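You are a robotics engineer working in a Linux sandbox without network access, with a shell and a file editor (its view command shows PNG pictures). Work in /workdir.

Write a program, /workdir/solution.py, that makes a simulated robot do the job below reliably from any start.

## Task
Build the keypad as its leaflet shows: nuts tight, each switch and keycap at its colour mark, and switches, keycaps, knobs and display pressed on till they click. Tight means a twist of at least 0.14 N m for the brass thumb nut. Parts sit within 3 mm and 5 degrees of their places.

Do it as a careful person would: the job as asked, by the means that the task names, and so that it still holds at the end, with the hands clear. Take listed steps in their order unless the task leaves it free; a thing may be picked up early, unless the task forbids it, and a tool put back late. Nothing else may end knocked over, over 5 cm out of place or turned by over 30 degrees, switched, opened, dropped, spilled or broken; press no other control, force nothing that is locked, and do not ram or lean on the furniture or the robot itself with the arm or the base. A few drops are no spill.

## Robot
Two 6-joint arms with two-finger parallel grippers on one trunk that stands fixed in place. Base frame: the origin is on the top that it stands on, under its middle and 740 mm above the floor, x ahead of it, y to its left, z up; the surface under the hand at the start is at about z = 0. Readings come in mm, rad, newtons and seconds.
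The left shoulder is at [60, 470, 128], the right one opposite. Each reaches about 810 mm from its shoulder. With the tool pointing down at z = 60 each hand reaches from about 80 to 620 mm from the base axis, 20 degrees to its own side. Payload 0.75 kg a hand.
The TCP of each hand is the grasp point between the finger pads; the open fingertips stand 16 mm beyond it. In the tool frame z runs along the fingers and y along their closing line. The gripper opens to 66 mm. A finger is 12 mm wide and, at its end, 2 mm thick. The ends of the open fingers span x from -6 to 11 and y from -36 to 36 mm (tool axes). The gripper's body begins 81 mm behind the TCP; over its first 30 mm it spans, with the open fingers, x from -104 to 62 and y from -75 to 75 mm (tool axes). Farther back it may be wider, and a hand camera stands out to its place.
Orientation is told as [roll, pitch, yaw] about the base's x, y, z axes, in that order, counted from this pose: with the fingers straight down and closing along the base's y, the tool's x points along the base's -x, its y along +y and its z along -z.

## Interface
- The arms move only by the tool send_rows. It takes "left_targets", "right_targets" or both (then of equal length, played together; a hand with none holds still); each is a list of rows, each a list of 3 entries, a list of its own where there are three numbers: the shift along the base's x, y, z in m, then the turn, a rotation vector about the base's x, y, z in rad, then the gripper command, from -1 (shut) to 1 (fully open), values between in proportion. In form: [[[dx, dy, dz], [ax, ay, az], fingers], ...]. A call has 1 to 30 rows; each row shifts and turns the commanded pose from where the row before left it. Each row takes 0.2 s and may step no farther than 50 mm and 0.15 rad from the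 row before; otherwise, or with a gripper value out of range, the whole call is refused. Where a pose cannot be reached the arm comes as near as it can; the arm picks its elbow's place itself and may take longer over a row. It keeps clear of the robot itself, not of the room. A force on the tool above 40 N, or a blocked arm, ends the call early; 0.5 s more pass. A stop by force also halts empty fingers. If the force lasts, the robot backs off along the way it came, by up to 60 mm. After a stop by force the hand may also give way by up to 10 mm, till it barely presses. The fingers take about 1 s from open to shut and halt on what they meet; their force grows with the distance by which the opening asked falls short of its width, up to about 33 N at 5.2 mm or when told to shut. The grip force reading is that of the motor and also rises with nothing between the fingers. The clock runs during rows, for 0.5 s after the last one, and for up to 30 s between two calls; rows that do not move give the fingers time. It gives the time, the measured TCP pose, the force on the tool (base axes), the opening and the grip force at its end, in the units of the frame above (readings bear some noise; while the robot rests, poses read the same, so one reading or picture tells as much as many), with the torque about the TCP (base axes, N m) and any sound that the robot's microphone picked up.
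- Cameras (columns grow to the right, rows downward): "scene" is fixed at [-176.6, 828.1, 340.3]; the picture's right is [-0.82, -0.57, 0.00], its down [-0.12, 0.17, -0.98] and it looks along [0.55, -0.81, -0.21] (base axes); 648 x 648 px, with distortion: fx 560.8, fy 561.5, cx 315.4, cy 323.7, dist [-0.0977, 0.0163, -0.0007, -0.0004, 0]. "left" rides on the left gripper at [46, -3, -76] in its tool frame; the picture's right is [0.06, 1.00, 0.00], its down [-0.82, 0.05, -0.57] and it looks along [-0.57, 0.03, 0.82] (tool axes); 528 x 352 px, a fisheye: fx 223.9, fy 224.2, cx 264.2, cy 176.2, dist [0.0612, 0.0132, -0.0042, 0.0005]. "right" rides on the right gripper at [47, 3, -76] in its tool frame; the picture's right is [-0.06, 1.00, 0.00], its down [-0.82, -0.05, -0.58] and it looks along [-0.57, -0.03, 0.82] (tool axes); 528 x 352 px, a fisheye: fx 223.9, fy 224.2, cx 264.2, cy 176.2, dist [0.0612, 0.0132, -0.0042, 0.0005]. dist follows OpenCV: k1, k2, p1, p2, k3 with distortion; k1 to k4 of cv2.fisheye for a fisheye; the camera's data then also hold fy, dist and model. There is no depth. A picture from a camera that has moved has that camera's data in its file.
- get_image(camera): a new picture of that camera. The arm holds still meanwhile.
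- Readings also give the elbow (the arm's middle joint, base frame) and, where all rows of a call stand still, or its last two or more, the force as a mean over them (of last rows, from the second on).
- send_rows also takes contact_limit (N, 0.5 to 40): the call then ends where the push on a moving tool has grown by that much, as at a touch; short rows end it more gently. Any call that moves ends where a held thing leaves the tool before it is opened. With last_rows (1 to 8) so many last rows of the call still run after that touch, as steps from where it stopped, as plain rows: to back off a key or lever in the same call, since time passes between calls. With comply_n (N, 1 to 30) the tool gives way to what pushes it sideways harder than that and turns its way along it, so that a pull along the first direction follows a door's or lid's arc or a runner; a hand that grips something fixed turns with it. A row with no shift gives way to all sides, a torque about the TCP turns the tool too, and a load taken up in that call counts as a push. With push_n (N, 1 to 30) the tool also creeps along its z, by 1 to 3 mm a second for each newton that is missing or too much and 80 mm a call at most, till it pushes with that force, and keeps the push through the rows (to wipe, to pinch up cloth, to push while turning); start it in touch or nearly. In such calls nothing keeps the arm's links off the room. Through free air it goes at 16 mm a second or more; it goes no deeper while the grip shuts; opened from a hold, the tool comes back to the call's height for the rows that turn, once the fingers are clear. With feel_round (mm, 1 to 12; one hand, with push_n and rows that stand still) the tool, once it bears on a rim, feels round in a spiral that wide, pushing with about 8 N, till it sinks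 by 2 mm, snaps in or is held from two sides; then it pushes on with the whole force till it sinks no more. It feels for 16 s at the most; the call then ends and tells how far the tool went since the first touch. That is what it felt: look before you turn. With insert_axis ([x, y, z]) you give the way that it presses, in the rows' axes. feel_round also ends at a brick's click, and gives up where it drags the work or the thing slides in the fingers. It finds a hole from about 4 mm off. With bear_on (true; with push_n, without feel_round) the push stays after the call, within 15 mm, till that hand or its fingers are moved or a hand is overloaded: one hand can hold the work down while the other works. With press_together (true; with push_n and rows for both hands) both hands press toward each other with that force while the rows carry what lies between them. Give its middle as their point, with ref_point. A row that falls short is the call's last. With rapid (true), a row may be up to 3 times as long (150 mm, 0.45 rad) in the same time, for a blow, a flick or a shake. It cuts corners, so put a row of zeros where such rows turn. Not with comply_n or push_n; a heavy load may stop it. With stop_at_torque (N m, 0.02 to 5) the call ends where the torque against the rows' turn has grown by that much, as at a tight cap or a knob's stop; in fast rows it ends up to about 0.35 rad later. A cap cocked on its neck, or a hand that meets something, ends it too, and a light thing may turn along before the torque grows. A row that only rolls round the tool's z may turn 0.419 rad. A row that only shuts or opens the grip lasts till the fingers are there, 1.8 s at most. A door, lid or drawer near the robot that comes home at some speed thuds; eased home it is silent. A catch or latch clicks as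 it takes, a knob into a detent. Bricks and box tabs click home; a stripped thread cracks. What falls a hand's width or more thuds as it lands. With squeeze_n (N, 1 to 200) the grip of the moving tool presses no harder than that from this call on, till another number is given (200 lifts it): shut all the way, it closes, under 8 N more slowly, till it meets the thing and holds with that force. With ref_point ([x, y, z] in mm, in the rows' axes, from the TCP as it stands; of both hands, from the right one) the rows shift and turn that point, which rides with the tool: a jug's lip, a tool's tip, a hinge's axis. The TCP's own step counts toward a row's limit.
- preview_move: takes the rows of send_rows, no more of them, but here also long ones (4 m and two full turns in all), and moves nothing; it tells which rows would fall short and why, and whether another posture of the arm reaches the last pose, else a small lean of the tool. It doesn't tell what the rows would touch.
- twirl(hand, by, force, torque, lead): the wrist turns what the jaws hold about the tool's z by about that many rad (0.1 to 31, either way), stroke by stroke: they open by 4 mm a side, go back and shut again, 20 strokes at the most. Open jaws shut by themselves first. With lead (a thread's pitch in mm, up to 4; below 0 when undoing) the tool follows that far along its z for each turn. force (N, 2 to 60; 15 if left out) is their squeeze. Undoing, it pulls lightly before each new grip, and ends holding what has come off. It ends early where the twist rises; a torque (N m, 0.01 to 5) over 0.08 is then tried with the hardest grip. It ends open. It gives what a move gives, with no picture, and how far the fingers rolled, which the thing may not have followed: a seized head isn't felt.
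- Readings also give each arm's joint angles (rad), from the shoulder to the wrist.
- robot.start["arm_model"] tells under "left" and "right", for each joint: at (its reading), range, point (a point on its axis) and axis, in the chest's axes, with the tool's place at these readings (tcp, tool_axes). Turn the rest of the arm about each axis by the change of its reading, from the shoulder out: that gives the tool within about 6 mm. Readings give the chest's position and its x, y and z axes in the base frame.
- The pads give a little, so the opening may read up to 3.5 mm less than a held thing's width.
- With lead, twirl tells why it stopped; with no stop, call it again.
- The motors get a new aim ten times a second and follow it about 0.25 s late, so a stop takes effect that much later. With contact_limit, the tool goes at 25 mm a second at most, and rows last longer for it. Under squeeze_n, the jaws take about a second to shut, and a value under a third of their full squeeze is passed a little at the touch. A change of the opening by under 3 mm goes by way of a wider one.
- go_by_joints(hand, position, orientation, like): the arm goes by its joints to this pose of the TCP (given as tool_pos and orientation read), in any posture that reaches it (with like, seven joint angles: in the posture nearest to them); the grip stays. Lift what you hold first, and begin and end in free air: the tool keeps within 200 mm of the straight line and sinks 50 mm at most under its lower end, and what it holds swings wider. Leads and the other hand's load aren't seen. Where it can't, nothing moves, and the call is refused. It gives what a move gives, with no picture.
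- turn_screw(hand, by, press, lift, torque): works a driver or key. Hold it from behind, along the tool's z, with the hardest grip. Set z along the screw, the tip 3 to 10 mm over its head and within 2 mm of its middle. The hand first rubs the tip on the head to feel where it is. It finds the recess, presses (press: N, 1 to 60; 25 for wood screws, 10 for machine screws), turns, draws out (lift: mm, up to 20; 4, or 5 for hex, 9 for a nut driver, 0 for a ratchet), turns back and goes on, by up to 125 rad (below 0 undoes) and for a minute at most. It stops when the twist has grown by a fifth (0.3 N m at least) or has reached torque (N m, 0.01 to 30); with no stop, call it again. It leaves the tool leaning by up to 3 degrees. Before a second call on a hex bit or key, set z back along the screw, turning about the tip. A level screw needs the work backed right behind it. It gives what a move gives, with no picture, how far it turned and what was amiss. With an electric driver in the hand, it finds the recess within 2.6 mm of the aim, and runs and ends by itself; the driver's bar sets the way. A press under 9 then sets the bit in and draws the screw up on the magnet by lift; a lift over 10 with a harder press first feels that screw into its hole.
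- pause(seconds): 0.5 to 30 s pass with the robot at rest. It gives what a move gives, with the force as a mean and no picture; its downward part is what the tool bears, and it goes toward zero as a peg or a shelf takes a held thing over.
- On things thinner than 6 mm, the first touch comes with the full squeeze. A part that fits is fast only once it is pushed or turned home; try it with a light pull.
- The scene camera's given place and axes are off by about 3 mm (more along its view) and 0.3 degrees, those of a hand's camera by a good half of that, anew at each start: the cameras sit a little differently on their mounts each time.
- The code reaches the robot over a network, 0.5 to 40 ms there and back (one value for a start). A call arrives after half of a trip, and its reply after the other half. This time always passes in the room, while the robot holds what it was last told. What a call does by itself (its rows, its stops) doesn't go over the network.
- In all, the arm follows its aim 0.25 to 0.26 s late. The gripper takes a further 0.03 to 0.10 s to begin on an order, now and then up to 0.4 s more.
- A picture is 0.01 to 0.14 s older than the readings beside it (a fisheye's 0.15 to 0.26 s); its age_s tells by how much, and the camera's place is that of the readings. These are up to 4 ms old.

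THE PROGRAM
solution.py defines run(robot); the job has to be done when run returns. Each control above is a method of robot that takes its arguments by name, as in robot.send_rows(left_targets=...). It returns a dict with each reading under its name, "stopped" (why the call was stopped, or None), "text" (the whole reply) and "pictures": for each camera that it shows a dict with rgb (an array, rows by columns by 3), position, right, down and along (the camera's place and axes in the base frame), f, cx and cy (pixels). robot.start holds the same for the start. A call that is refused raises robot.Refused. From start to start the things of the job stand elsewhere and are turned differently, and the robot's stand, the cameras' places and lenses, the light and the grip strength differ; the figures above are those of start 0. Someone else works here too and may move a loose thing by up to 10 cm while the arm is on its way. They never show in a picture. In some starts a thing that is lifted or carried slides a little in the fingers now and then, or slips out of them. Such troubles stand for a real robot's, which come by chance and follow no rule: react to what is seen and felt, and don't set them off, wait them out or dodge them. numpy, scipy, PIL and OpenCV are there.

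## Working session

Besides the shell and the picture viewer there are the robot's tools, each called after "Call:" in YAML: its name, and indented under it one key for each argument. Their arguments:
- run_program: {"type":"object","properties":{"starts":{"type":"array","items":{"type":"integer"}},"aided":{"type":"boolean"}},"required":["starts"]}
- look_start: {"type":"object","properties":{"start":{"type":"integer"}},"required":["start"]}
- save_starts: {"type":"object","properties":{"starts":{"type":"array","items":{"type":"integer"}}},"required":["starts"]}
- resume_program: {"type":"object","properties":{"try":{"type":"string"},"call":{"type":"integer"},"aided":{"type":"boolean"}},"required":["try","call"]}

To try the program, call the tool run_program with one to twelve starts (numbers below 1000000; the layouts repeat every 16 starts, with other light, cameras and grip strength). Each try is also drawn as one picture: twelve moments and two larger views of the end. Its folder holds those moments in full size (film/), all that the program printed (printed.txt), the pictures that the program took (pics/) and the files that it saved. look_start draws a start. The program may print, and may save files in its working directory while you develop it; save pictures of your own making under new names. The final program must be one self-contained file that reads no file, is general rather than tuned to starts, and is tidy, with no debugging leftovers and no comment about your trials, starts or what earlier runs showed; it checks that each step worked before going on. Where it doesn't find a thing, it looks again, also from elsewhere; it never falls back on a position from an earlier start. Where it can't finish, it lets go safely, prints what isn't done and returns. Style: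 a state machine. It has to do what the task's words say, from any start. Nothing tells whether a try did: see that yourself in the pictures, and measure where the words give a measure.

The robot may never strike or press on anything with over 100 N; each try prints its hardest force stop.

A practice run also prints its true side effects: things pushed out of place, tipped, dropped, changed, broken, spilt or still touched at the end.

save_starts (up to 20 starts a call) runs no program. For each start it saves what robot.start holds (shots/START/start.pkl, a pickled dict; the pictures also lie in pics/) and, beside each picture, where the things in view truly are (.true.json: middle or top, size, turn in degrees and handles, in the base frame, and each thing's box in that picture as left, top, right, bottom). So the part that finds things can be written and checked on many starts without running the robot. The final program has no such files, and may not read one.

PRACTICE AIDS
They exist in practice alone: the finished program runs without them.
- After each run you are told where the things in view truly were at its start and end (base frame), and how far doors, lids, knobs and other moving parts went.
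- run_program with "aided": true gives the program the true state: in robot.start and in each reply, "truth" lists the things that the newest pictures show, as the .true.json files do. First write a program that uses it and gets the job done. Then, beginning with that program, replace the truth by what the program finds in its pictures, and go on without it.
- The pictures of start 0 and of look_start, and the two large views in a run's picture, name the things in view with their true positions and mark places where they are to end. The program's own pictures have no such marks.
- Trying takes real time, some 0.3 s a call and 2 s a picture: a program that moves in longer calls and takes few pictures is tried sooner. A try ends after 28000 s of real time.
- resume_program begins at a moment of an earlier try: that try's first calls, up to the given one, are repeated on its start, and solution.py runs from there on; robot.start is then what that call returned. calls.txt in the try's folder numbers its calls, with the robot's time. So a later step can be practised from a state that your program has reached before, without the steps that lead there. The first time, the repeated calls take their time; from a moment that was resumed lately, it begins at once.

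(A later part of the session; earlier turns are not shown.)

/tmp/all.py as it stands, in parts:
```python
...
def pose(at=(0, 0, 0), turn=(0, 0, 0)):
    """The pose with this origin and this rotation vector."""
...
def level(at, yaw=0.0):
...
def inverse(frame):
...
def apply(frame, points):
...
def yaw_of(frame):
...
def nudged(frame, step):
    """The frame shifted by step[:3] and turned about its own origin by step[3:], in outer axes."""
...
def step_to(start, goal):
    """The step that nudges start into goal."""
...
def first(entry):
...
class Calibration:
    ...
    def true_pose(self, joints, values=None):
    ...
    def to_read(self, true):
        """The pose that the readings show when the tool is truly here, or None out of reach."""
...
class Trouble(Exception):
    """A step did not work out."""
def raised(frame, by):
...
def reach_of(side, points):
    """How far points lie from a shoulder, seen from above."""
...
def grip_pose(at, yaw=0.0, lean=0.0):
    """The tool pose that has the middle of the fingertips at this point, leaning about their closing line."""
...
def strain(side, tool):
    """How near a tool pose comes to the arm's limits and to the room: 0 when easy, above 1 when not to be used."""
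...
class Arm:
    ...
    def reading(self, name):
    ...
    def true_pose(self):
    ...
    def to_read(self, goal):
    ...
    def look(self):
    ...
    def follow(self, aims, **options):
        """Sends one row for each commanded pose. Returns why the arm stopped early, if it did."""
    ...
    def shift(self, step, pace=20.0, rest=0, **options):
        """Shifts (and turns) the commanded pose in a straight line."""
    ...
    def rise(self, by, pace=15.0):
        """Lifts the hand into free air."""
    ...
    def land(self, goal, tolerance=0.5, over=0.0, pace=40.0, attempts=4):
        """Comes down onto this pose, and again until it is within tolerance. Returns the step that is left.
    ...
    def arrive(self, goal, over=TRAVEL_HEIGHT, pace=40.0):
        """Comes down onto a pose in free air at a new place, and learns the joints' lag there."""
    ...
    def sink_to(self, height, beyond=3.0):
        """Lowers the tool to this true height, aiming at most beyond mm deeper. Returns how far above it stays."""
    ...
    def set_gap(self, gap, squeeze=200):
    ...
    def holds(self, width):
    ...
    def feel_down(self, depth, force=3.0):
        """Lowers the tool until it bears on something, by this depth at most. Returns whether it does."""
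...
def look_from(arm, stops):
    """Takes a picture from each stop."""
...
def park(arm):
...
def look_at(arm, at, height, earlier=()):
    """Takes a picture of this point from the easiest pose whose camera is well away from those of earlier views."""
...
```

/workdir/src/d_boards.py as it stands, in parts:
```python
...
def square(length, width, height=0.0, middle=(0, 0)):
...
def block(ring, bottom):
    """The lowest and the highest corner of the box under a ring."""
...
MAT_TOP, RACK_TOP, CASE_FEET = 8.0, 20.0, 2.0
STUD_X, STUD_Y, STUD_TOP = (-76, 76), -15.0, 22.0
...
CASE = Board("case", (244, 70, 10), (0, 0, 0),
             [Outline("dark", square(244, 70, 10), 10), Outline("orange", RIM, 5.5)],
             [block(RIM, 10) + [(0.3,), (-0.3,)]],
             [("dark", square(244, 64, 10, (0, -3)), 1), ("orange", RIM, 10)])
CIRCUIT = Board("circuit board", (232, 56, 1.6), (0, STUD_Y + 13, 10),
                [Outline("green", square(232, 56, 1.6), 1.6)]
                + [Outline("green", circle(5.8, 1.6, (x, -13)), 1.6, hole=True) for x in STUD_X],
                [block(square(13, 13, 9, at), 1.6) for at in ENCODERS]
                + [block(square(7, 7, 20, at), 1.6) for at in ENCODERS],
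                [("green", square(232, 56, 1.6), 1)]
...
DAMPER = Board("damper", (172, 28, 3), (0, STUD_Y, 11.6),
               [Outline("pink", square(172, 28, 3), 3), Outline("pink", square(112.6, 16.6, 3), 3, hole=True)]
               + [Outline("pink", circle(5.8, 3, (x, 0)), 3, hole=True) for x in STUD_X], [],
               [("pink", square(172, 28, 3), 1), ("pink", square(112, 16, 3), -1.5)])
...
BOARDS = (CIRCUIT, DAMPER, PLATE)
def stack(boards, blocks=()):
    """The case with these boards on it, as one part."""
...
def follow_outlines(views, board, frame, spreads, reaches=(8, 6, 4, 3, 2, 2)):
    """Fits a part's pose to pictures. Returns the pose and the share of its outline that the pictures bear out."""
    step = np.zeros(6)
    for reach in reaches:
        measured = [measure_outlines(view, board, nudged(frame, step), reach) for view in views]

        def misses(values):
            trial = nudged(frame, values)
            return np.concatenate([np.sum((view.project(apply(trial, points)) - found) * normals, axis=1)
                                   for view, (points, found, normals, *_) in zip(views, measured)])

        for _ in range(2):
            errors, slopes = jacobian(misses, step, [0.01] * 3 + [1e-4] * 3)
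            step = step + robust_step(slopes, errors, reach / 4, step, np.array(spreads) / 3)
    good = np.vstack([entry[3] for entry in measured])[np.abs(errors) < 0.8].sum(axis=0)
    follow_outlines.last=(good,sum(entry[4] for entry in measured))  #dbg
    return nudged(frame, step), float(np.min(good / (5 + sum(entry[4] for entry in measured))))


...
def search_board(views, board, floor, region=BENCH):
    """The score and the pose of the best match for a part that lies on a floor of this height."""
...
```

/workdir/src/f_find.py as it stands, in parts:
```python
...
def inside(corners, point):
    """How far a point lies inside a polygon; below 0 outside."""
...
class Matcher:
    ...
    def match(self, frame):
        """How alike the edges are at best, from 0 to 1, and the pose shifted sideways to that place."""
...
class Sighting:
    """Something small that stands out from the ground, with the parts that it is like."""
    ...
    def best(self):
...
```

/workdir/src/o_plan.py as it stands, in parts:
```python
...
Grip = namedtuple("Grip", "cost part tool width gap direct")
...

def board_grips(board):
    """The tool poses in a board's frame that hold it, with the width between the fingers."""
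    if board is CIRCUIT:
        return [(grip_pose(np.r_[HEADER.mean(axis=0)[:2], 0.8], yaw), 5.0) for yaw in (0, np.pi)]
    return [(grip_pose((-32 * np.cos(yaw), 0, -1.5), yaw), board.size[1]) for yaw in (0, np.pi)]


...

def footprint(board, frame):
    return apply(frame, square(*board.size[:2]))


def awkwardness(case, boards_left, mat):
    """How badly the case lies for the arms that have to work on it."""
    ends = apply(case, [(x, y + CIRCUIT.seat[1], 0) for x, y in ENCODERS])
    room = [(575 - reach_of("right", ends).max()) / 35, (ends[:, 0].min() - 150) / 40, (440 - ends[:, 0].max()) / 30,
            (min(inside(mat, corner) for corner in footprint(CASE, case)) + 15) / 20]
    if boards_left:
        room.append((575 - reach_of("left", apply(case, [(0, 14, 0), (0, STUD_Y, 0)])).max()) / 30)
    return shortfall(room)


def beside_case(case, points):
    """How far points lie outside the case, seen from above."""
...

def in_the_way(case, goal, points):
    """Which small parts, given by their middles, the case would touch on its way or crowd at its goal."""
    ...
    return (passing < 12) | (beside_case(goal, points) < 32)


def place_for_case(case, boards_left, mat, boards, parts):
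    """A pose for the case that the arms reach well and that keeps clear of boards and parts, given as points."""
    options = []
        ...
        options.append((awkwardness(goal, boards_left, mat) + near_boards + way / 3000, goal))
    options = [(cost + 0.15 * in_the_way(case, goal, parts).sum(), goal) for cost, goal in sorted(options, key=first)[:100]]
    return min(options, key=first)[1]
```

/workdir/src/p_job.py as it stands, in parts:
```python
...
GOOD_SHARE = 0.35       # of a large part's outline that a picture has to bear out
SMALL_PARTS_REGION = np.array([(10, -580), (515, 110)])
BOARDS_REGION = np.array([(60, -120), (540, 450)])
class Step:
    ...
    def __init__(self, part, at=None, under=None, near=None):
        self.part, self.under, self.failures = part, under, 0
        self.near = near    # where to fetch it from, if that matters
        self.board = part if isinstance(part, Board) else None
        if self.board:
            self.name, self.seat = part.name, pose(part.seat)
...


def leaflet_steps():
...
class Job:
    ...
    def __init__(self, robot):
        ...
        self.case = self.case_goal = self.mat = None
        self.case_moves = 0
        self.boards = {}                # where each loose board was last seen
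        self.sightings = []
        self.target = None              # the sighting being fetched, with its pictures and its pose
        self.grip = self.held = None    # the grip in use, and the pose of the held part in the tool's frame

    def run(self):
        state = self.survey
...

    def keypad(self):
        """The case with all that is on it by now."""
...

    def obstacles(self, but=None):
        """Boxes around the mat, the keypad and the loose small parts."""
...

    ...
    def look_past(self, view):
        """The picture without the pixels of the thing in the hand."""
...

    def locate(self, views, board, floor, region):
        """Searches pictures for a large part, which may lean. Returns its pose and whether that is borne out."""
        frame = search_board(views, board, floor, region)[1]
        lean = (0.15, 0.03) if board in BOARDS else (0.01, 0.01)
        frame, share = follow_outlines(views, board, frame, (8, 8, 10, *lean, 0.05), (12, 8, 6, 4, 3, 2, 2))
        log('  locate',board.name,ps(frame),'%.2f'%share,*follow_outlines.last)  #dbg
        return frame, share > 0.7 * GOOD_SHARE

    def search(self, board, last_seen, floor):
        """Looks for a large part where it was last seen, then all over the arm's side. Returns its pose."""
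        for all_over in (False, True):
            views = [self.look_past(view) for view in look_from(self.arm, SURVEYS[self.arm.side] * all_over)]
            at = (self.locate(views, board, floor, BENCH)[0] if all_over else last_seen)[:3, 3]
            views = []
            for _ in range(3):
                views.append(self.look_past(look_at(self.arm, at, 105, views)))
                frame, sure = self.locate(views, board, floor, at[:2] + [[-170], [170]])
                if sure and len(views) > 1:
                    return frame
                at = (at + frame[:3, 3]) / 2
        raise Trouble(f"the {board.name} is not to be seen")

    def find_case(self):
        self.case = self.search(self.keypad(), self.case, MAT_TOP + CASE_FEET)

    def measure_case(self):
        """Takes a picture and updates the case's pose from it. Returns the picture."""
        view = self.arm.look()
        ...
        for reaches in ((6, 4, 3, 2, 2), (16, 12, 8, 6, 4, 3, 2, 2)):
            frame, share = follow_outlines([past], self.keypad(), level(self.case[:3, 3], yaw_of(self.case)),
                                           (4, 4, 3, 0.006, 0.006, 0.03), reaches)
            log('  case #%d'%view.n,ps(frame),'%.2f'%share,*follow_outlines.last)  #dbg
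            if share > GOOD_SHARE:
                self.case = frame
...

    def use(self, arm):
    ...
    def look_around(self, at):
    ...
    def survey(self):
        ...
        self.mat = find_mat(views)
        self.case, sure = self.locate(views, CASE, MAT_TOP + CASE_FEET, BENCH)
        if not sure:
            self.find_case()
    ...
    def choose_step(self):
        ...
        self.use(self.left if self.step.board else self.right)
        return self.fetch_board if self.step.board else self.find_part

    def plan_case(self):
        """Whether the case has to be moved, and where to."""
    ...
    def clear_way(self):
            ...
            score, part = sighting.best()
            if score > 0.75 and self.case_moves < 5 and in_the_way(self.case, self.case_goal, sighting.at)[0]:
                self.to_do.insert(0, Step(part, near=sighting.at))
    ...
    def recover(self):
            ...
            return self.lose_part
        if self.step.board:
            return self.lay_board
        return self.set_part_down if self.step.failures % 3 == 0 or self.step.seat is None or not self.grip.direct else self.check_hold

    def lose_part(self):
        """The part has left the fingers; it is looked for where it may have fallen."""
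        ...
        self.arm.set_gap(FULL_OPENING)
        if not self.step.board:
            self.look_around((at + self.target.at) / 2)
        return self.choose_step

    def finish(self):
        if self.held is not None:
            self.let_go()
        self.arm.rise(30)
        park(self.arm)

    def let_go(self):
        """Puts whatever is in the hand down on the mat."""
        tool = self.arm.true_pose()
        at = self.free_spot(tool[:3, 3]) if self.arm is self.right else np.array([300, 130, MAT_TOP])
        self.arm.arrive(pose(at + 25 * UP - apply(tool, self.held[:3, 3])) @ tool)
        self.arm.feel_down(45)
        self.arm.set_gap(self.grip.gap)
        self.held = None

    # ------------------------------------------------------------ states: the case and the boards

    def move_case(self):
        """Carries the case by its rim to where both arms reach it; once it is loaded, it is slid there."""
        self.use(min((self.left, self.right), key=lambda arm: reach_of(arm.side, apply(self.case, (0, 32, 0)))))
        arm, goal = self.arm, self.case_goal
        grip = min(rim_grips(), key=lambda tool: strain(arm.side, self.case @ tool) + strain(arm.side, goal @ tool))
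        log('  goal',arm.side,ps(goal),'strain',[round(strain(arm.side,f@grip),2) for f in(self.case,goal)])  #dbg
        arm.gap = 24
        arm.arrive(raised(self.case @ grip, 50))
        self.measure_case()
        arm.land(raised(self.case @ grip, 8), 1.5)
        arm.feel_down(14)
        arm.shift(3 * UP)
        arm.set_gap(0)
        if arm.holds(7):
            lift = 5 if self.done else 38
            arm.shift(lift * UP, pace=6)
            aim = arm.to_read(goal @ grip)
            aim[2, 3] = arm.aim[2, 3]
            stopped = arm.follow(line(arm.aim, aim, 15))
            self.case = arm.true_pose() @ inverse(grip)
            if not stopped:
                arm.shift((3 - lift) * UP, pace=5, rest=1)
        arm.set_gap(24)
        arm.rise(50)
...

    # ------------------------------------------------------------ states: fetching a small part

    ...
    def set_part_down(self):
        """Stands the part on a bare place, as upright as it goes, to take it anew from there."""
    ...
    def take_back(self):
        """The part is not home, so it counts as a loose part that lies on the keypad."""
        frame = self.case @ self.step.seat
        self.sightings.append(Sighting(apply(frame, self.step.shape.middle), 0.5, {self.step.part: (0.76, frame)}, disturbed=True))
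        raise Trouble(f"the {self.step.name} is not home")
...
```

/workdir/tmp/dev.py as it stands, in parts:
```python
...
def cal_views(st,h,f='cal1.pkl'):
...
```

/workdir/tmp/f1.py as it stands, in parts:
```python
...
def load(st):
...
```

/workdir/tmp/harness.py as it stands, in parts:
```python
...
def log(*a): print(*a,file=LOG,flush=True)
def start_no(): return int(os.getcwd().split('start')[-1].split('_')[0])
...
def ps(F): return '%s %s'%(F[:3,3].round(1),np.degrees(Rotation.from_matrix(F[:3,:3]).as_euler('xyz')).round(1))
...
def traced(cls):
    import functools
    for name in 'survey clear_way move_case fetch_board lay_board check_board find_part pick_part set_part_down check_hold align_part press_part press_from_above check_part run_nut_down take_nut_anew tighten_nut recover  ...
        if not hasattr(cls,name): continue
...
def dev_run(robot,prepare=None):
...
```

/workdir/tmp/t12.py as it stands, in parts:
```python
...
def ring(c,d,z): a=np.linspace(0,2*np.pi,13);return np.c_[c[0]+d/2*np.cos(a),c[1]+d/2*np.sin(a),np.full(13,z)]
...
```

```bash
cd /workdir
python3 - <<'E'
import re
def sub(f,a,b,n=1):
    s=open(f).read();assert s.count(a)>=1,(f,a);assert n!=1 or s.count(a)==1,(f,a,s.count(a));open(f,'w').write(s.replace(a,b))
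def between(f,a,b,new):
    s=open(f).read();i=s.index(a);j=s.index(b,i) if b else len(s);open(f,'w').write(s[:i]+new+s[j:])
open('tmp/ed.py','w').write('''def sub(f,a,b,n=1):
    f='/workdir/src/'+f;s=open(f).read();assert s.count(a)>=1,(f,a);assert n!=1 or s.count(a)==1,(f,a,s.count(a));open(f,'w').write(s.replace(a,b))
def between(f,a,b,new):
    f='/workdir/src/'+f;s=open(f).read();i=s.index(a);j=s.index(b,i) if b else len(s);open(f,'w').write(s[:i]+new+s[j:])
''')
exec(open('tmp/ed.py').read())
between('o_plan.py','def board_grips','def footprint','''def board_grips():
    """The tool poses that hold a board by its long edges, with the nearer hole in the camera's view."""
    return [grip_pose((-32 * np.cos(yaw), 0, -1.5), yaw) for yaw in (0, np.pi)]


''')
between('o_plan.py','def in_the_way','def place_for_case','''def dragged(case, end, goal):
    """The poses that the case goes through as the stud at one end (-1 or 1) is lifted and led to its goal.

    The feet at the other end trail behind it, like the wheel of a barrow."""
    stud, feet = (end * STUD_X[1], STUD_Y, 0), (-end * 110, 0, 0)
    frames = [level(case[:3, 3], yaw_of(case))]
    start, stop = apply(frames[0], stud), apply(goal, stud)
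    for at in np.linspace(start, stop, 2 + int(np.linalg.norm(stop - start) / 8))[1:]:
        before, after = (complex(*(point - apply(frames[-1], feet))[:2]) for point in (apply(frames[-1], stud), at))
        frames.append(level(at, yaw_of(frames[-1]) + np.angle(after / before)) @ pose(-np.array(stud)))
    return frames


def end_to_drag(case, goal, mat):
    """The end that hangs over the mat's edge, or else the one with the longer way; None when the case is there."""
    ways = {end: np.linalg.norm(apply(goal - case, (end * STUD_X[1], STUD_Y, 0))[:2]) for end in (-1, 1)}
    overhangs = {end: max(25 - inside(mat, apply(case, (end * 110, 0, 0))), 0) for end in ways if ways[end] > 14}
    return max(overhangs, key=lambda end: ways[end] + 10 * overhangs[end], default=None)


def in_the_way(case, goal, mat, points):
    """Which small parts, given by their middles, the case would touch on its way or crowd at its goal."""
    frames = [case]
    for _ in range(2):
        end = end_to_drag(frames[-1], goal, mat)
        frames += dragged(frames[-1], end, goal)[::-2][::-1] if end else []
    return (np.min([beside_case(frame, points) for frame in frames], axis=0) < 22) | (beside_case(goal, points) < 32)


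''')
sub('o_plan.py','in_the_way(case, goal, parts).sum()','in_the_way(case, goal, mat, parts).sum()')
sub('o_plan.py','[(0, 14, 0), (0, STUD_Y, 0)]','[(0, 0, 0), (0, STUD_Y, 0)]')
sub('d_boards.py','''    return nudged(frame, step), float(np.min(good / (5 + sum(entry[4] for entry in measured))))''','''    return nudged(frame, step), good / (5 + sum(entry[4] for entry in measured))''')
sub('d_boards.py','''    """Fits a part's pose to pictures. Returns the pose and the share of its outline that the pictures bear out."""''','''    """Fits a part's pose to pictures.

    Returns the pose, and the shares of its lengthwise and of its crosswise edges that the pictures bear out."""''')
J='p_job.py'
sub(J,'''        self.near = near    # where to fetch it from, if that matters
''','''        self.near = near        # where to fetch it from, if that matters
        self.mounted = False    # whether it has been let go on its seat
''')
sub(J,'''        self.boards = {}                # where each loose board was last seen
''','''        self.boards, self.homes = {}, {}    # where each loose board was last seen, and where it can be put back
''')
between(J,'    def locate(','    def find_case','''    def locate(self, views, board, floor, region):
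        """Searches pictures for a large part, which may lean. Returns its pose and how well that is borne out."""
        frame = search_board(views, board, floor, region)[1]
        lean = (0.15, 0.03) if board in BOARDS else (0.01, 0.01)
        frame, shares = follow_outlines(views, board, frame, (8, 8, 10, *lean, 0.05), (12, 8, 6, 4, 3, 2, 2))
        log('  locate',board.name,ps(frame),shares.round(2),*follow_outlines.last)  #dbg
        return frame, shares

    def search(self, board, last_seen, floor):
        """Looks for a large part where it was last seen, then all over the arm's side. Returns its pose."""
        self.arm.gap = self.arm.gap if self.held is not None else FULL_OPENING
        for all_over in (False, True):
            views = [self.look_past(view) for view in look_from(self.arm, SURVEYS[self.arm.side] * all_over)]
            at = (self.locate(views, board, floor, BENCH)[0] if all_over else last_seen)[:3, 3]
            views = []
            for _ in range(4):
                views.append(self.look_past(look_at(self.arm, at, 105, views)))
                frame, shares = self.locate(views, board, floor, at[:2] + [[-170], [170]])
                if min(shares) > GOOD_SHARE and len(views) > 1:
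                    return frame
                if shares[0] > GOOD_SHARE:
                    at = (at + frame[:3, 3]) / 2
                elif len(views) > 1:
                    break
        raise Trouble(f"the {board.name} is not to be seen")

''')
sub(J,'''            frame, share = follow_outlines([past], self.keypad(), level(self.case[:3, 3], yaw_of(self.case)),
                                           (4, 4, 3, 0.006, 0.006, 0.03), reaches)
            log('  case #%d'%view.n,ps(frame),'%.2f'%share,*follow_outlines.last)  #dbg
            if share > GOOD_SHARE:''','''            frame, shares = follow_outlines([past], self.keypad(), level(self.case[:3, 3], yaw_of(self.case)),
                                            (4, 4, 3, 0.006, 0.006, 0.03), reaches)
            log('  case #%d'%view.n,ps(frame),shares.round(2),*follow_outlines.last)  #dbg
            if min(shares) > GOOD_SHARE:''')
sub(J,'''        self.case, sure = self.locate(views, CASE, MAT_TOP + CASE_FEET, BENCH)
        if not sure:''','''        self.case, shares = self.locate(views, CASE, MAT_TOP + CASE_FEET, BENCH)
        if min(shares) < GOOD_SHARE:''')
sub(J,'''        return self.fetch_board if self.step.board else self.find_part
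''','''        if self.step.mounted:
            return self.check_board if self.step.board else self.take_nut_anew if self.step.kind == "nut" else self.check_part
        return self.fetch_board if self.step.board else self.find_part
''')
sub(J,'in_the_way(self.case, self.case_goal, sighting.at)','in_the_way(self.case, self.case_goal, self.mat, sighting.at)')
sub(J,'''        if self.step.board:
            return self.lay_board
''','''        if self.step.board:
            return self.put_board_back if self.step.failures % 2 == 0 else self.lay_board
''')
sub(J,'''        if not self.step.board:
            self.look_around((at + self.target.at) / 2)
''','''        if self.step.board:
            self.boards[self.step.board] = pose(np.r_[at[:2], RACK_TOP])
        else:
            self.look_around((at + self.target.at) / 2)
''')
between(J,'    def finish(self)','    # ------------------------------------------------------------ states: fetching','''    def finish(self):
        if self.held is not None:
            self.put_board_back() if self.step.board else self.set_part_down()
        self.arm.rise(30)
        park(self.arm)

    # ------------------------------------------------------------ states: the case and the boards

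    def move_case(self):
        """Leads the case toward where both arms reach it, one end at a time, by the stud or the nut on it."""
        end = end_to_drag(self.case, self.case_goal, self.mat)
        if end is None or self.drags > 5:
            self.drags = 0
            return self.choose_step
        self.drags += 1
        stud = (end * STUD_X[1], STUD_Y, max(ring[:, 2].max() for ring in [CASE.rim] + [
            step.board.rim + step.board.seat for step in self.done if step.board]))
        way = dragged(self.case, end, self.case_goal)

        def cost(choice):
            arm, yaw = choice
            return (sum(strain(arm.side, frame @ grip_pose(stud, yaw)) for frame in (way[0], way[-1]))
                    + 0.4 * (arm is not self.arm) - 0.1 * end * np.cos(yaw))

        arm, yaw = min(product((self.left, self.right), (0, np.pi)), key=cost)
        log('  goal',arm.side,'end',end,ps(self.case_goal),'cost %.2f'%cost((arm,yaw)),'expect',ps(way[-1]))  #dbg
        self.use(arm)
        grip, arm.gap = grip_pose(stud, yaw), FULL_OPENING
        arm.arrive(raised(self.case @ grip, 50))
        self.measure_case()
        arm.gap = 34
        arm.land(raised(self.case @ grip, 8), 1.5)
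        arm.sink_to((self.case @ grip)[2, 3] + 1.5)
        arm.set_gap(0)
        log('  shut',arm.reading('opening'),arm.reading('finger_force'))  #dbg
        nuts = [step for step in self.done if not step.board and step.kind == "nut" and step.seat[0, 3] == stud[0]]
        if arm.holds(SHAPES["nut"].size[0] if nuts else 5):
            floor = arm.true_pose()[2, 3]
            for _ in range(5):
                if arm.true_pose()[2, 3] < floor + 6:
                    arm.shift(8 * UP, pace=4, rest=2)
            way = dragged(self.case, end, self.case_goal)
            lifted = step_to(arm.to_read(way[0] @ grip), arm.aim)
            log('  lifted',lifted.round(2),'real %.1f'%(arm.true_pose()[2,3]-floor))  #dbg
            arm.follow([nudged(arm.to_read(frame @ grip), lifted) for frame in way[1:] + way[-1:]])
            self.case = raised(arm.true_pose() @ inverse(grip), floor - arm.true_pose()[2, 3])
            log('  at end real %.1f'%(arm.true_pose()[2,3]-floor),arm.reading('contact_force'))  #dbg
            arm.sink_to(floor + 2, beyond=20)
        arm.set_gap(34)
        arm.rise(50)
        for step in nuts:
            self.done.remove(step)
            self.to_do.insert(0, step)
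        self.find_case()
        return self.move_case

    def fetch_board(self):
        arm, board = self.arm, self.step.board
        arm.gap = FULL_OPENING
        lying = self.boards[board]
        if self.step.failures:
            lying = self.boards[board] = self.search(board, lying, RACK_TOP - 5)
        if board is DAMPER and np.sin(yaw_of(lying)) > 0:
            lying = lying @ level((0, 0, 0), np.pi)
        seat = self.case @ self.step.seat
        tool = min(board_grips(), key=lambda grip: strain(arm.side, lying @ grip) + strain(arm.side, seat @ grip)
                   + reach_of(arm.side, (seat @ grip)[:3, 3]) / 500)
        # A board that has come to lie on the case hides it; it goes back to its place first.
        on_case = beside_case(self.case, apply(lying, board.rim)).min() < 3 and board in self.homes
        self.grip = Grip(0, lying, tool, board.size[1], board.size[1] + 14, not on_case)
        if not on_case:
            arm.go(raised(seat @ tool @ pose((40, 0, 0)), 42))
            self.measure_case()
        arm.arrive(raised(lying @ tool @ pose((40, 0, 0)), 40))
        lying, shares = follow_outlines([arm.look()], board, lying, (6, 6, 4, 0.02, 0.01, 0.05), (12, 8, 6, 4, 3, 2, 2))
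        log('  board',ps(lying),shares.round(2),*follow_outlines.last)  #dbg
        if min(shares) < 0.7 * GOOD_SHARE:
            raise Trouble(f"the {board.name} is not where it had been")
        arm.gap = min(self.grip.gap, FULL_OPENING)
        arm.land(raised(lying @ tool, 10), 1.2)
        arm.sink_to((lying @ tool)[2, 3])
        arm.set_gap(0)
        if not arm.holds(self.grip.width):
            arm.set_gap(self.grip.gap)
            raise Trouble(f"the fingers missed the {board.name}")
        self.held = inverse(arm.true_pose()) @ lying
        self.homes.setdefault(board, lying)
        arm.shift(40 * UP, pace=10)
        return self.put_board_back if on_case else self.lay_board

    def put_board_back(self):
        arm, home = self.arm, self.homes[self.step.board]
        arm.arrive(raised(home @ inverse(self.held), 30), over=BOARD_TRAVEL, pace=30)
        arm.feel_down(34)
        arm.set_gap(self.grip.gap)
        self.held, self.boards[self.step.board] = None, home
        self.step.failures += 1
        arm.rise(45)
        return self.choose_step

    def measure_board(self, view, spreads, reaches):
        """Updates the pose of the board in the hand. Returns whether the picture bears it out."""
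        if not self.arm.holds(self.grip.width):
            raise Trouble(f"the {self.step.name} is no longer in the hand")
        frame, shares = follow_outlines([view], self.step.board, view.tool @ self.held, spreads, reaches)
        log('  held #%d'%view.n,ps(inverse(view.tool@self.held)@frame),shares.round(2),*follow_outlines.last,'to seat',ps(inverse(self.case@self.step.seat)@frame))  #dbg
        if min(shares) > 0.7 * GOOD_SHARE:
            self.held = inverse(view.tool) @ frame
        return min(shares) > 0.7 * GOOD_SHARE

    def lay_board(self):
        """Lowers the board over the studs and lets go above its seat, for it to slide down them."""
        arm, step = self.arm, self.step

        def goal(height):
            return raised(self.case @ step.seat @ inverse(self.held), height)

        arm.arrive(goal(38), over=BOARD_TRAVEL, pace=30)
        view = arm.look()
        if not (self.measure_board(view, (2, 2, 2, 0.03, 0.03, 0.02), (6, 4, 3, 2, 2))
                or self.measure_board(view, (6, 6, 6, 0.1, 0.1, 0.05), (20, 14, 10, 6, 4, 3, 2, 2))):
            raise Trouble(f"the {step.name} has shifted in the fingers")
        hover = STUD_TOP - step.seat[2, 3] + 4.5
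        for _ in range(3):
            arm.land(goal(hover), 0.6)
            view = arm.look()
            self.measure_board(view, (1, 1, 1, 0.01, 0.01, 0.01), (5, 3, 2, 2))
            if np.linalg.norm(step_to(arm.true_pose(), goal(hover))[:2]) < 1.0:
                break
        case, shares = follow_outlines([self.look_past(view)], self.keypad(), self.case, (2, 2, 1, 0.003, 0.003, 0.01))
        log('  case below',ps(inverse(self.case)@case),shares.round(2),*follow_outlines.last)  #dbg
        # Beside the circuit board there is no room for a finger below the top of the rim.
        arm.sink_to(goal(9.5 if step.board is CIRCUIT else 3)[2, 3])
        arm.set_gap(self.grip.width + 8)
        self.held, step.mounted = None, True
        arm.rise(45)
        return self.check_board

    def check_board(self):
        arm, step = self.arm, self.step
        seat = self.boards[step.board] = self.case @ step.seat
        arm.gap, step.mounted = FULL_OPENING, False
        arm.go(raised(seat @ self.grip.tool @ pose((40, 0, 0)), 42), over=0)
        view = arm.look()
        case = follow_outlines([view], self.keypad(step), self.case, (4, 4, 3, 0.006, 0.006, 0.03))[0]
        frame, shares = follow_outlines([view], step.board, seat, (3, 3, 3, 0.03, 0.03, 0.02))
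        off = step_to(seat, frame)
        log('  laid #%d'%view.n,ps(inverse(seat)@frame),shares.round(2),*follow_outlines.last,'on case',ps(inverse(case@step.seat)@frame))  #dbg
        if min(shares) < 0.7 * GOOD_SHARE or np.linalg.norm(off[:2]) > 4 or off[2] > 3.5 or np.linalg.norm(off[3:]) > 0.045:
            raise Trouble(f"the {step.name} does not lie on its seat")
        del self.boards[step.board]
        return self.step_done

''')
sub(J,'''        self.case_moves = 0
''','''        self.case_moves = self.drags = 0
''')
between(J,'    def keypad(','    def obstacles','''    def keypad(self, *more):
        """The case with all that is on it by now, and with what these further steps add."""
        steps = self.done + list(more)
        blocks = [block(apply(step.seat, square(*step.shape.size)), step.fitting.home) for step in steps if not step.board]
        return stack([step.board for step in steps if step.board], blocks)

''')
sub(J,'SMALL_PARTS_REGION = np','BOARD_TRAVEL = 75.0     # the height at which boards are carried\nSMALL_PARTS_REGION = np')
sub(J,'''            self.held = None
            arm.set_gap(0, 15)''','''            self.held, self.step.mounted = None, True
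            arm.set_gap(0, 15)''')
sub(J,'''        self.held = None
        arm.rise(40)
        return self.check_part if snapped''','''        self.held, step.mounted = None, snapped
        arm.rise(40)
        return self.check_part if snapped''')
sub(J,'''        frame = self.case @ self.step.seat
        self.sightings.append''','''        frame, self.step.mounted = self.case @ self.step.seat, False
        self.sightings.append''')
E
sed -i 's/ put_board_back//; s/lay_board check_board/lay_board put_board_back check_board/' tmp/harness.py
grep -n "follow_outlines" src/*.py | grep -v "#dbg" | cut -c1-110; grep -n "def inside" -A8 src/*.py; cat tmp/fake.py | head -30 | cut -c1-200
```

```text
src/d_boards.py:145:def follow_outlines(views, board, frame, spreads, reaches=(8, 6, 4, 3, 2, 2)):
src/p_job.py:116:        frame, shares = follow_outlines(views, board, frame, (8, 8, 10, *lean, 0.05), (12, 8,
src/p_job.py:146:            frame, shares = follow_outlines([past], self.keypad(), level(self.case[:3, 3], ya
src/p_job.py:324:        lying, shares = follow_outlines([arm.look()], board, lying, (6, 6, 4, 0.02, 0.01, 0.0
src/p_job.py:354:        frame, shares = follow_outlines([view], self.step.board, view.tool @ self.held, sprea
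src/p_job.py:379:        case, shares = follow_outlines([self.look_past(view)], self.keypad(), self.case, (2, 
src/p_job.py:394:        case = follow_outlines([view], self.keypad(step), self.case, (4, 4, 3, 0.006, 0.006, 
src/p_job.py:395:        frame, shares = follow_outlines([view], step.board, seat, (3, 3, 3, 0.03, 0.03, 0.02)
src/f_find.py:31:def inside(corners, point):
src/f_find.py-32-    """How far a point lies inside a polygon; below 0 outside."""
src/f_find.py-33-    return cv2.pointPolygonTest(np.array(corners[:, :2], np.float32), (float(point[0]), float(point[1])), True)
src/f_find.py-34-
src/f_find.py-35-
src/f_find.py-36-def floors_at(view, at):
src/f_find.py-37-    """The heights on which a small part may rest here, by the colour of the ground around it."""
src/f_find.py-38-    pixels = view.project(np.vstack([at + circle(diameter, 0) for diameter in (38, 48)]))
src/f_find.py-39-    colours = sample(view.rgb, pixels)[view.shows(pixels)]
# a kinematic dummy robot, to catch programming errors: replays survey pictures of a layout
exec(open('/workdir/tmp/dev.py').read())
for st in range(1):
    F,M,S=pickle.load(open(f'/workdir/tmp/S{st}.pkl','rb'));J=Job.__new__(Job);J.sightings=[Sighting(*s) for s in S];J.case=F;J.mat=M;J.done=[];J.case_moves=0;J.to_do=leaflet_steps()
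    c,V,g,T=cal_views(st,'left');log=lambda *a:0;J.boards={b:J.locate(V,b,15,BOARDS_REGION)[0] for b in BOARDS}
    m=J.plan_case();G=J.case_goal;out=[]
    for s in J.sightings:
        sc,p=s.best()
        if sc>.75:
            t=time.time();g=grips('right',p[0],s.fits[p][1],J.obstacles(s))
            if not g or g[0].cost>.3: out.append('%s %s@%d,%d %s'%(*p,*s.at[:2],'%.1f %s'%(g[0].cost,g[0].direct) if g else None))
    print(st,m,ps(G),'awk %.2f'%awkwardness(G,True,M),[s.best()[1] for s in J.sightings if s.best()[0]>.75 and in_the_way(F,G,s.at)[0]],'%.1fs'%(time.time()-t),out)
J.free_spot(np.array([300,-230,0]));print(ps(setting_down('right','switch',inverse(grip_pose((0,0,6),0,1.0)),np.array([300,-230,8.]),J.obstacles())))
```

```bash
cd /workdir; cat src/f_find.py
```

```text
# ---------------------------------------------------------------- finding the small parts

# Each part is (kind, paint), in the leaflet's order.
PARTS = ([("nut", "brass")] * 2 + [(kind, colour) for kind in ("switch", "cap") for colour in COLOURS]
         + [("display", "purple")] + [("knob", "grey")] * 2)
PAINT_HUES = {"red": 3, "brown": 20, "brass": 40, "yellow": 43, "green": 127, "blue": 220, "purple": 263}
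FAINT_EDGE = 2.5
# The feet of the robot's pole and arms, as middle and radius.
FEET = [((0, 0), 65), ((60, -470), 100), ((60, 470), 100)]


def find_mat(views):
    """The corners of the grey mat, as far as it lies on the right arm's side."""
    grid = ground_grid((120, -500), (510, 150), MAT_TOP, 2.0)
    rgb = seen_from_above(views, [view.rgb for view in views], grid)[0]
    grey = (rgb[..., 0] - rgb[..., 2] < 0.15 * rgb.max(axis=2)) & (rgb.max(axis=2) > 90)
    grey = cv2.morphologyEx(grey.astype(np.uint8), cv2.MORPH_OPEN, np.ones((9, 9), np.uint8))
    _, labels, stats, _ = cv2.connectedComponentsWithStats(grey)
    grey = labels == 1 + np.argmax(stats[1:, cv2.CC_STAT_AREA])
    xs, ys = grid[:, 0, 0], grid[0, :, 1]
    columns, rows = grey.sum(axis=0) > 80, grey.sum(axis=1) > 150
    near, far = xs[grey.argmax(axis=0)], xs[::-1][grey[::-1].argmax(axis=0)]
    slope, *_ = theilslopes(near[columns], ys[columns])
    near, far = (np.median((edge - slope * ys)[columns]) for edge in (near, far))
    end = np.median((ys[grey.argmax(axis=1)] + slope * xs)[rows])
    return apply(level((0, 0, 0), -slope), [(near, end, 0), (far, end, 0), (far, 400, 0), (near, 400, 0)])


def inside(corners, point):
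    """How far a point lies inside a polygon; below 0 outside."""
    return cv2.pointPolygonTest(np.array(corners[:, :2], np.float32), (float(point[0]), float(point[1])), True)


def floors_at(view, at):
    """The heights on which a small part may rest here, by the colour of the ground around it."""
    pixels = view.project(np.vstack([at + circle(diameter, 0) for diameter in (38, 48)]))
    colours = sample(view.rgb, pixels)[view.shows(pixels)]
    grey = np.mean(np.r_[colours[:, 0] - colours[:, 2] < 0.15 * colours.max(axis=1), 0.5])
    return [MAT_TOP] if grey > 0.8 else [0.0] if grey < 0.2 else [MAT_TOP, 0.0]


def strangeness(view):
    """How much each pixel differs from the ground around it."""
    total = cv2.blur(np.dstack([view.rgb, np.ones_like(view.free)]) * view.free[..., None], (41, 41))
    filled = np.where(view.free[..., None] > 0, view.rgb, total[..., :3] / (total[..., 3:] + 1e-6))
    width = int(55 * view.focal[0] / view.camera[2, 3]) | 1
    ground = cv2.medianBlur(np.clip(filled * 0.8, 0, 255).astype(np.uint8), min(width, 151)) / np.float32(0.8)
    return misfit(view.rgb - shaded(ground, view.rgb)).astype(np.float32)


def blobs(views, region):
    """The places where something small and round stands out from the ground, and how clearly."""
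    cell, width = 1.5, 8 / 1.5
    grid = ground_grid(region[0], region[1], 12, cell)
    image = cv2.GaussianBlur(seen_from_above(views, [strangeness(view) for view in views], grid)[0], (0, 0), width)
    xx, yy, xy = (cv2.Sobel(image, cv2.CV_32F, *order) / 4 for order in ((2, 0), (0, 2), (1, 1)))
    roundness = (-(xx + yy) / 2 - np.hypot((xx - yy) / 2, xy)) * width ** 2
    peaks = (roundness == cv2.dilate(roundness, np.ones((21, 21), np.uint8))) & (roundness > 0.1)
    return list(zip(grid[peaks], roundness[peaks]))


def clear_views(views, at, count):
    """The nearest views that show all of a small part here."""
    ring = at + circle(26, 0)
    usable = [view for view in views if near_camera(view, at, 1.3) and view.shows(view.project(ring)).mean() > 0.85]
    return sorted(usable, key=lambda view: np.linalg.norm(view.camera[:3, 3] - at))[:count]


def edge_field(rgb):
    """For each pixel the direction of its edge, as a doubled angle; 1 long where the edge is clear."""
    image = cv2.GaussianBlur(rgb.astype(np.float32) @ CONTRAST.T, (0, 0), 0.6)
    across, down = cv2.Sobel(image, -1, 1, 0) / 8, cv2.Sobel(image, -1, 0, 1) / 8
    field = np.dstack([np.sum(across ** 2 - down ** 2, axis=2), np.sum(2 * across * down, axis=2)])
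    return field / (np.sum(across ** 2 + down ** 2, axis=2, keepdims=True) + np.float32(FAINT_EDGE ** 2))


class Matcher:
    """Compares the edges of a drawn part with those of a picture, up to some mm around a point."""

    def __init__(self, view, at, shape, around):
        radius = np.linalg.norm(shape.size) / 2
        self.view, self.at, self.shape = view, at, shape
        self.small, large = Patch(view, at, radius), Patch(view, at, radius + around)
        self.field = edge_field(large.rgb) * cv2.erode(large.free, np.ones((5, 5), np.uint8))[..., None]
        self.power = np.sum(self.field ** 2, axis=2)

    def match(self, frame):
        """How alike the edges are at best, from 0 to 1, and the pose shifted sideways to that place."""
        drawn = self.small.paint(self.shape, frame, self.shape.inks, np.float32((100, 100, 160)))
        template = edge_field(drawn)
        covered = cv2.dilate((drawn[..., 2] < 130).astype(np.float32), np.ones((3, 3), np.uint8))
        power = cv2.matchTemplate(self.power, covered, cv2.TM_CCORR) + np.sum(template ** 2)
        scores = 2 * cv2.matchTemplate(self.field, template, cv2.TM_CCORR) / power
        _, score, _, pixel = cv2.minMaxLoc(scores)
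        pixel = self.view.project(self.at) + pixel - (len(scores) - 1) / 2
        return score, pose(self.view.on_plane(self.view.rays(pixel), self.at[2]) - self.at) @ frame


def paint_of(patches, kind, frame):
    """The paint, among those of this kind of part, that its colour comes nearest to; None if it is like none."""
    shape, totals = SHAPES[kind], np.full((2, 4), 1e-6)
    for patch in patches:
        cover = patch.cover(shape, frame)[..., 1:]
        glare = (patch.rgb.min(axis=2) > 175) & (kind in ("nut", "knob", "display"))
        for material in (BODY, BLACK):
            weights = cover[..., shape.materials[1:] == material].sum(axis=2) ** 4 * patch.free * (1 - 0.95 * glare)
            totals[material] += np.r_[np.tensordot(weights, patch.rgb), weights.sum()]
    body, black = (totals[:, :3] / totals[:, 3:]).astype(np.float32)
    if body.max() < 45 or kind == "switch" and black.max() > 0.8 * body.max():
        return None
    hue, saturation, _ = cv2.cvtColor(body.reshape(1, 1, 3), cv2.COLOR_RGB2HSV).ravel()
    paints = [paint for other, paint in PARTS if other == kind]
    if saturation < (0.1 if shape.mirrors else 0.24):
        return next((paint for paint in paints if paint not in PAINT_HUES), None)
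    apart = {paint: abs(wrap(hue - PAINT_HUES[paint], 360)) for paint in paints if paint in PAINT_HUES}
    return min((paint for paint in apart if apart[paint] < 35), key=apart.get, default=None)


def patches_of(views, kind, frame):
    shape = SHAPES[kind]
    return [Patch(view, apply(frame, shape.middle), np.linalg.norm(shape.size) / 2 + 7) for view in views]


def likeness(views, kind, frame):
    """How well a part in this pose matches the edges in the pictures."""
    shape = SHAPES[kind]
    return float(np.mean([Matcher(view, apply(frame, shape.middle), shape, 0).match(frame)[0] for view in views]))


def guesses(view, at, kind, floor, tilts, around):
    """For each tilt, how alike the best match is and its pose; the best first."""
    shape, found = SHAPES[kind], []
    for tilt in np.radians(tilts):
        period = 2 * np.pi if tilt % np.pi else shape.period
        frames = [shape.resting(at, floor, yaw, tilt) for yaw in np.arange(0, period - 0.01, np.pi / 12).tolist() or [0]]
        middle = view.on_plane(view.rays(view.project(at)), apply(frames[0], shape.middle)[2])
        matcher = Matcher(view, middle, shape, around)
        found.append(max((matcher.match(pose(np.r_[(middle - at)[:2], 0]) @ frame) for frame in frames), key=first))
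    return sorted(found, key=first, reverse=True)


def upright_parts(view, at, around):
    """For each part that may stand here: how alike it is, and its pose."""
    fits, floor = {}, np.mean(floors_at(view, at))
    for kind, shape in SHAPES.items():
        score, frame = guesses(view, at, kind, floor, (0,), around + 6 * (kind == "display"))[0]
        patches = patches_of([view], kind, frame)
        paint = score > 0.4 and paint_of(patches, kind, frame)
        if paint:
            frame = fit_shape(patches, (kind, paint), frame, (2, 2, 0, 0, 0, 0.15 * bool(shape.period)), (1, 0))
            fits[kind, paint] = max(score, likeness([view], kind, frame)) + 0.1 * (paint in ("grey", "white")), frame
    return fits


def lying_parts(views, at, kind):
    """The same for one kind of part in any way that it can lie or lean, from two pictures."""
    fits, floor = {}, np.mean(floors_at(views[0], at))
    seeds = [seed for view in views for seed in guesses(view, at, kind, floor, SHAPES[kind].rests, 12)[:3]]
    for _, frame in seeds:
        patches = patches_of(views, kind, frame)
        paint = paint_of(patches, kind, frame)
        if paint:
            spreads = (4, 4, 4, 0.25, 0.25, 0.25 * bool(SHAPES[kind].period or tilt_of(frame)))
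            frame = fit_shape(patches, (kind, paint), frame, spreads, (2, 2, 1, 1, 0, 0))
            pale = paint in ("grey", "white") and tilt_of(frame) < 1
            paint, fit = paint_of(patches, kind, frame), (likeness(views, kind, frame) + 0.1 * pale, frame)
        if paint:
            fits[kind, paint] = max(fit, fits.get((kind, paint), fit), key=first)
    return fits


def knob_places(views, region):
    """The places that look like a knob, which hardly stands out from the mat but by its edges."""
    found = []
    for at in ground_grid(region[0], region[1], 15, 30.0).reshape(-1, 3):
        for view in clear_views(views, at, 1):
            score, frame = guesses(view, at, "knob", MAT_TOP, (0,), 18)[0]
            found += [(apply(frame, (0, 0, 4)), score)] if score > 0.45 else []
    return sorted(found, key=lambda entry: -entry[1])


class Sighting:
    """Something small that stands out from the ground, with the parts that it is like."""

    def __init__(self, at, clearness, fits, disturbed=False):
        self.at, self.clearness = at, clearness
        self.disturbed = disturbed      # whether it may have fallen or been knocked
        self.ruled_out, self.views = set(), []
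        self.take(fits)

    def take(self, fits):
        """Takes over these fits, each a likeness and a pose by its part, and the place of a convincing one."""
        self.fits = fits
        score, part = self.best()
        if score > 0.75:
            self.at = apply(fits[part][1], SHAPES[part[0]].middle)

    def best(self):
        return max(((score, part) for part, (score, _) in self.fits.items()), default=(0, None))

    def inspect(self, look, part):
        """Fits the parts to a close picture, and to a second one unless the first shows one standing upright."""
        self.views = [look([])]
        fits = upright_parts(self.views[0], self.at, 14)
        self.take(fits)
        if self.best()[0] < 0.82 or self.disturbed or len(floors_at(self.views[0], self.at)) > 1:
            self.views.append(look(self.views))
            fits = {}
            for kind in {kind for kind, paint in PARTS if paint == part[1]}:
                fits.update(lying_parts(self.views, self.at, kind))
            self.take({**{other: fit for other, fit in self.fits.items() if other[1] != part[1]}, **fits})

    def rating(self, part):
        """How likely this is the part. What is like no part may still be one that lies on its side."""
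        own = self.fits.get(part, (0,))[0]
        rival = max([score for other, (score, _) in self.fits.items() if other != part], default=0)
        same_paint = any(paint == part[1] for _, paint in self.fits)
        odd = 0.3 * min(self.clearness, 0.6) + 0.2 * same_paint + 0.2
        return max(own, odd) - 2 * max(rival - max(own, 0.75), 0)


def find_sightings(views, footprint, region):
    """The small things that lie in a region, outside the footprint of the case."""
    places, sightings = blobs(views, region), []
    for at, _ in knob_places(views, region):
        places += [(at, 0.1)] if all(np.linalg.norm((at - other)[:2]) > 10 for other, _ in places) else []
    for at, clearness in places:
        apart = [np.linalg.norm(at[:2] - middle) - radius - 6 for middle, radius in FEET] + [-inside(footprint, at)]
        if min(apart) > 6 and clear_views(views, at, 1):
            options = [upright_parts(view, at, 8) for view in clear_views(views, at, 2)]
            fits = {part: fit for option in options for part, fit in option.items()
                    if fit[0] >= max(other.get(part, fit)[0] for other in options)}
            sightings.append(Sighting(at, clearness, fits))
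    kept = []
    for sighting in sorted(sightings, key=lambda entry: -entry.best()[0]):
        kept += [sighting] if all(np.linalg.norm((sighting.at - other.at)[:2]) > 14 for other in kept) else []
    return kept
```

```bash
cd /workdir; cat > tmp/lg.py <<'E'
import sys,glob,re
run=sys.argv[1]
for f in sorted(glob.glob(f'/workdir/runs/{run}_start*/log.txt'),key=lambda f:int(f.split('start')[1].split('/')[0])):
    L=open(f).read().split('\n');st=f.split('start')[1].split('/')[0];out=[];state='';n=0;tr=[]
    for l in L:
        m=re.match(r'(\w+) (.*) #(\d+) t=(\d+) cpu=(\d+) wall=(\d+)',l)
        if m: state,n,last=m[1],m[3],m
        if l.startswith('TROUBLE'): tr.append(f'#{n} {state}: {l[8:95]}')
        if l.startswith('DONE'): w=l.split();out+=[' '.join(w[1:-2])+':'+w[-1]] if w[-1]!='0' else []
        if l.startswith(('not done','Traceback')) or 'Error' in l or 'slipped' in l or 'pop' in l and l.startswith('  #'): tr.append(f'#{n} '+l[:150])
    print(f'== {st}: done {sum(l.startswith("DONE") for l in L)} t={last[4]} cpu={last[5]} wall={last[6]} retries {out}')
    lim=int(sys.argv[2]) if len(sys.argv)>2 else 6
    for t in tr[:lim]+(['... %d'%len(tr)]+tr[-1:] if len(tr)>lim else []): print('    ',t)
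E
cat > solution.py <<'E'
exec(open('/workdir/tmp/harness.py').read())
MOST_FAILURES=3
def run(robot):
    def prepare(J):
        keep=('red','white') if start_no()%2 else ('brown','green')
        J.to_do=[s for s in J.to_do if s.board or s.kind in('nut','knob','display') or s.part[1] in keep]
        J.to_do.sort(key=lambda s:0 if s.board else 1 if s.kind in('knob','display') else 2 if s.kind!='nut' else 3)
    dev_run(robot,prepare)
E
cat > tmp/fake2.py <<'E'
exec(open('/workdir/tmp/dev.py').read())
for st in range(16):
    F,M,S=pickle.load(open(f'/workdir/tmp/S{st}.pkl','rb'));J=Job.__new__(Job);J.sightings=[Sighting(*s) for s in S];J.case=F;J.mat=M;J.done=[];J.case_moves=0;J.to_do=leaflet_steps()
    c,V,g,T=cal_views(st,'left');log=lambda *a:0;J.boards={b:J.locate(V,b,15,BOARDS_REGION)[0] for b in BOARDS}
    t=time.time();m=J.plan_case()
    if not m: print(st,'stay',ps(F));continue
    G=J.case_goal;way=[s.best()[1] for s in J.sightings if s.best()[0]>.75 and in_the_way(F,G,M,s.at)[0]];o=[];C=F
    while end_to_drag(C,G,M) and len(o)<6:
        e=end_to_drag(C,G,M);W=dragged(C,e,G);C=W[-1];stud=(e*76,-15,10)
        o.append((e,len(W)*8,[round(min(sum(strain(h,f@grip_pose(stud,y)) for f in (W[0],C)) for y in (0,np.pi)),1) for h in ('left','right')]))
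    print(st,F[:2,3].round(),round(np.degrees(yaw_of(F))),'->',G[:2,3],round(np.degrees(yaw_of(G))),o,way,'%.1fs'%(time.time()-t))
E
python3 tmp/fake2.py
```

```text
0 [253.   2.] -90 -> [310. -10.] -30 [(1, 144, [100.5, 0.0]), (-1, 64, [0.0, 0.3])] [('display', 'purple'), ('cap', 'green')] 2.9s
1 [346. -37.] -5 -> [310. -10.] -30 [(-1, 80, [0.1, 0.0]), (1, 32, [200.0, 0.0])] [] 2.8s
2 [271.  -0.] -88 -> [320. -10.] -30 [(1, 136, [100.9, 0.0]), (-1, 72, [0.0, 0.5])] [] 1.9s
3 [423.  64.] -77 -> [310. -10.] -30 [(-1, 208, [0.0, 100.0]), (1, 40, [200.0, 0.0])] [('nut', 'brass'), ('cap', 'green')] 3.3s
4 [292.   4.] -5 -> [320. -20.] -40 [(-1, 56, [0.0, 0.0]), (1, 80, [101.1, 0.3]), (-1, 24, [0.0, 0.0])] [] 2.9s
5 [228. -13.] 152 -> [280. -10.] 140 [(1, 80, [0.0, 0.0])] [] 2.9s
6 [370.   7.] 3 -> [320. -10.] -30 [(1, 104, [200.0, 100.0]), (-1, 40, [0.0, 0.0])] [] 3.0s
7 [267.   8.] -90 -> [320. -10.] -30 [(1, 136, [100.5, 0.0]), (-1, 72, [0.0, 0.5])] [('knob', 'grey'), ('cap', 'green')] 3.2s
8 [405.  26.] 92 -> [320.   0.] 150 [(1, 176, [0.0, 100.1]), (-1, 40, [101.6, 0.1])] [] 3.1s
9 [288.  48.] -178 -> [330. -10.] 140 [(1, 80, [0.0, 0.2]), (-1, 128, [100.0, 100.0]), (1, 40, [0.0, 0.2])] [] 3.7s
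10 [281.  48.] -7 -> [300. -10.] -30 [(-1, 48, [0.0, 0.0]), (1, 96, [100.0, 0.8]), (-1, 32, [0.0, 0.0])] [('nut', 'brass'), ('cap', 'green')] 3.9s
11 [399. -37.] -150 -> [330.   0.] 150 [(-1, 80, [200.0, 100.2]), (1, 160, [100.0, 0.2]), (-1, 48, [100.7, 100.2])] [] 14.3s
12 [375.  -2.] -10 -> [310. -10.] -30 [(1, 96, [200.0, 0.9])] [] 11.6s
13 [212. -45.] -180 -> [320. -10.] 150 [(1, 160, [0.2, 0.3])] [] 3.3s
14 [277. -20.] 173 -> [310. -10.] 150 [(1, 72, [0.0, 0.0]), (-1, 32, [101.1, 0.1])] [] 3.0s
15 [412.  48.] 5 -> [320. -10.] -30 [(1, 160, [200.0, 100.0])] [] 12.3s
```

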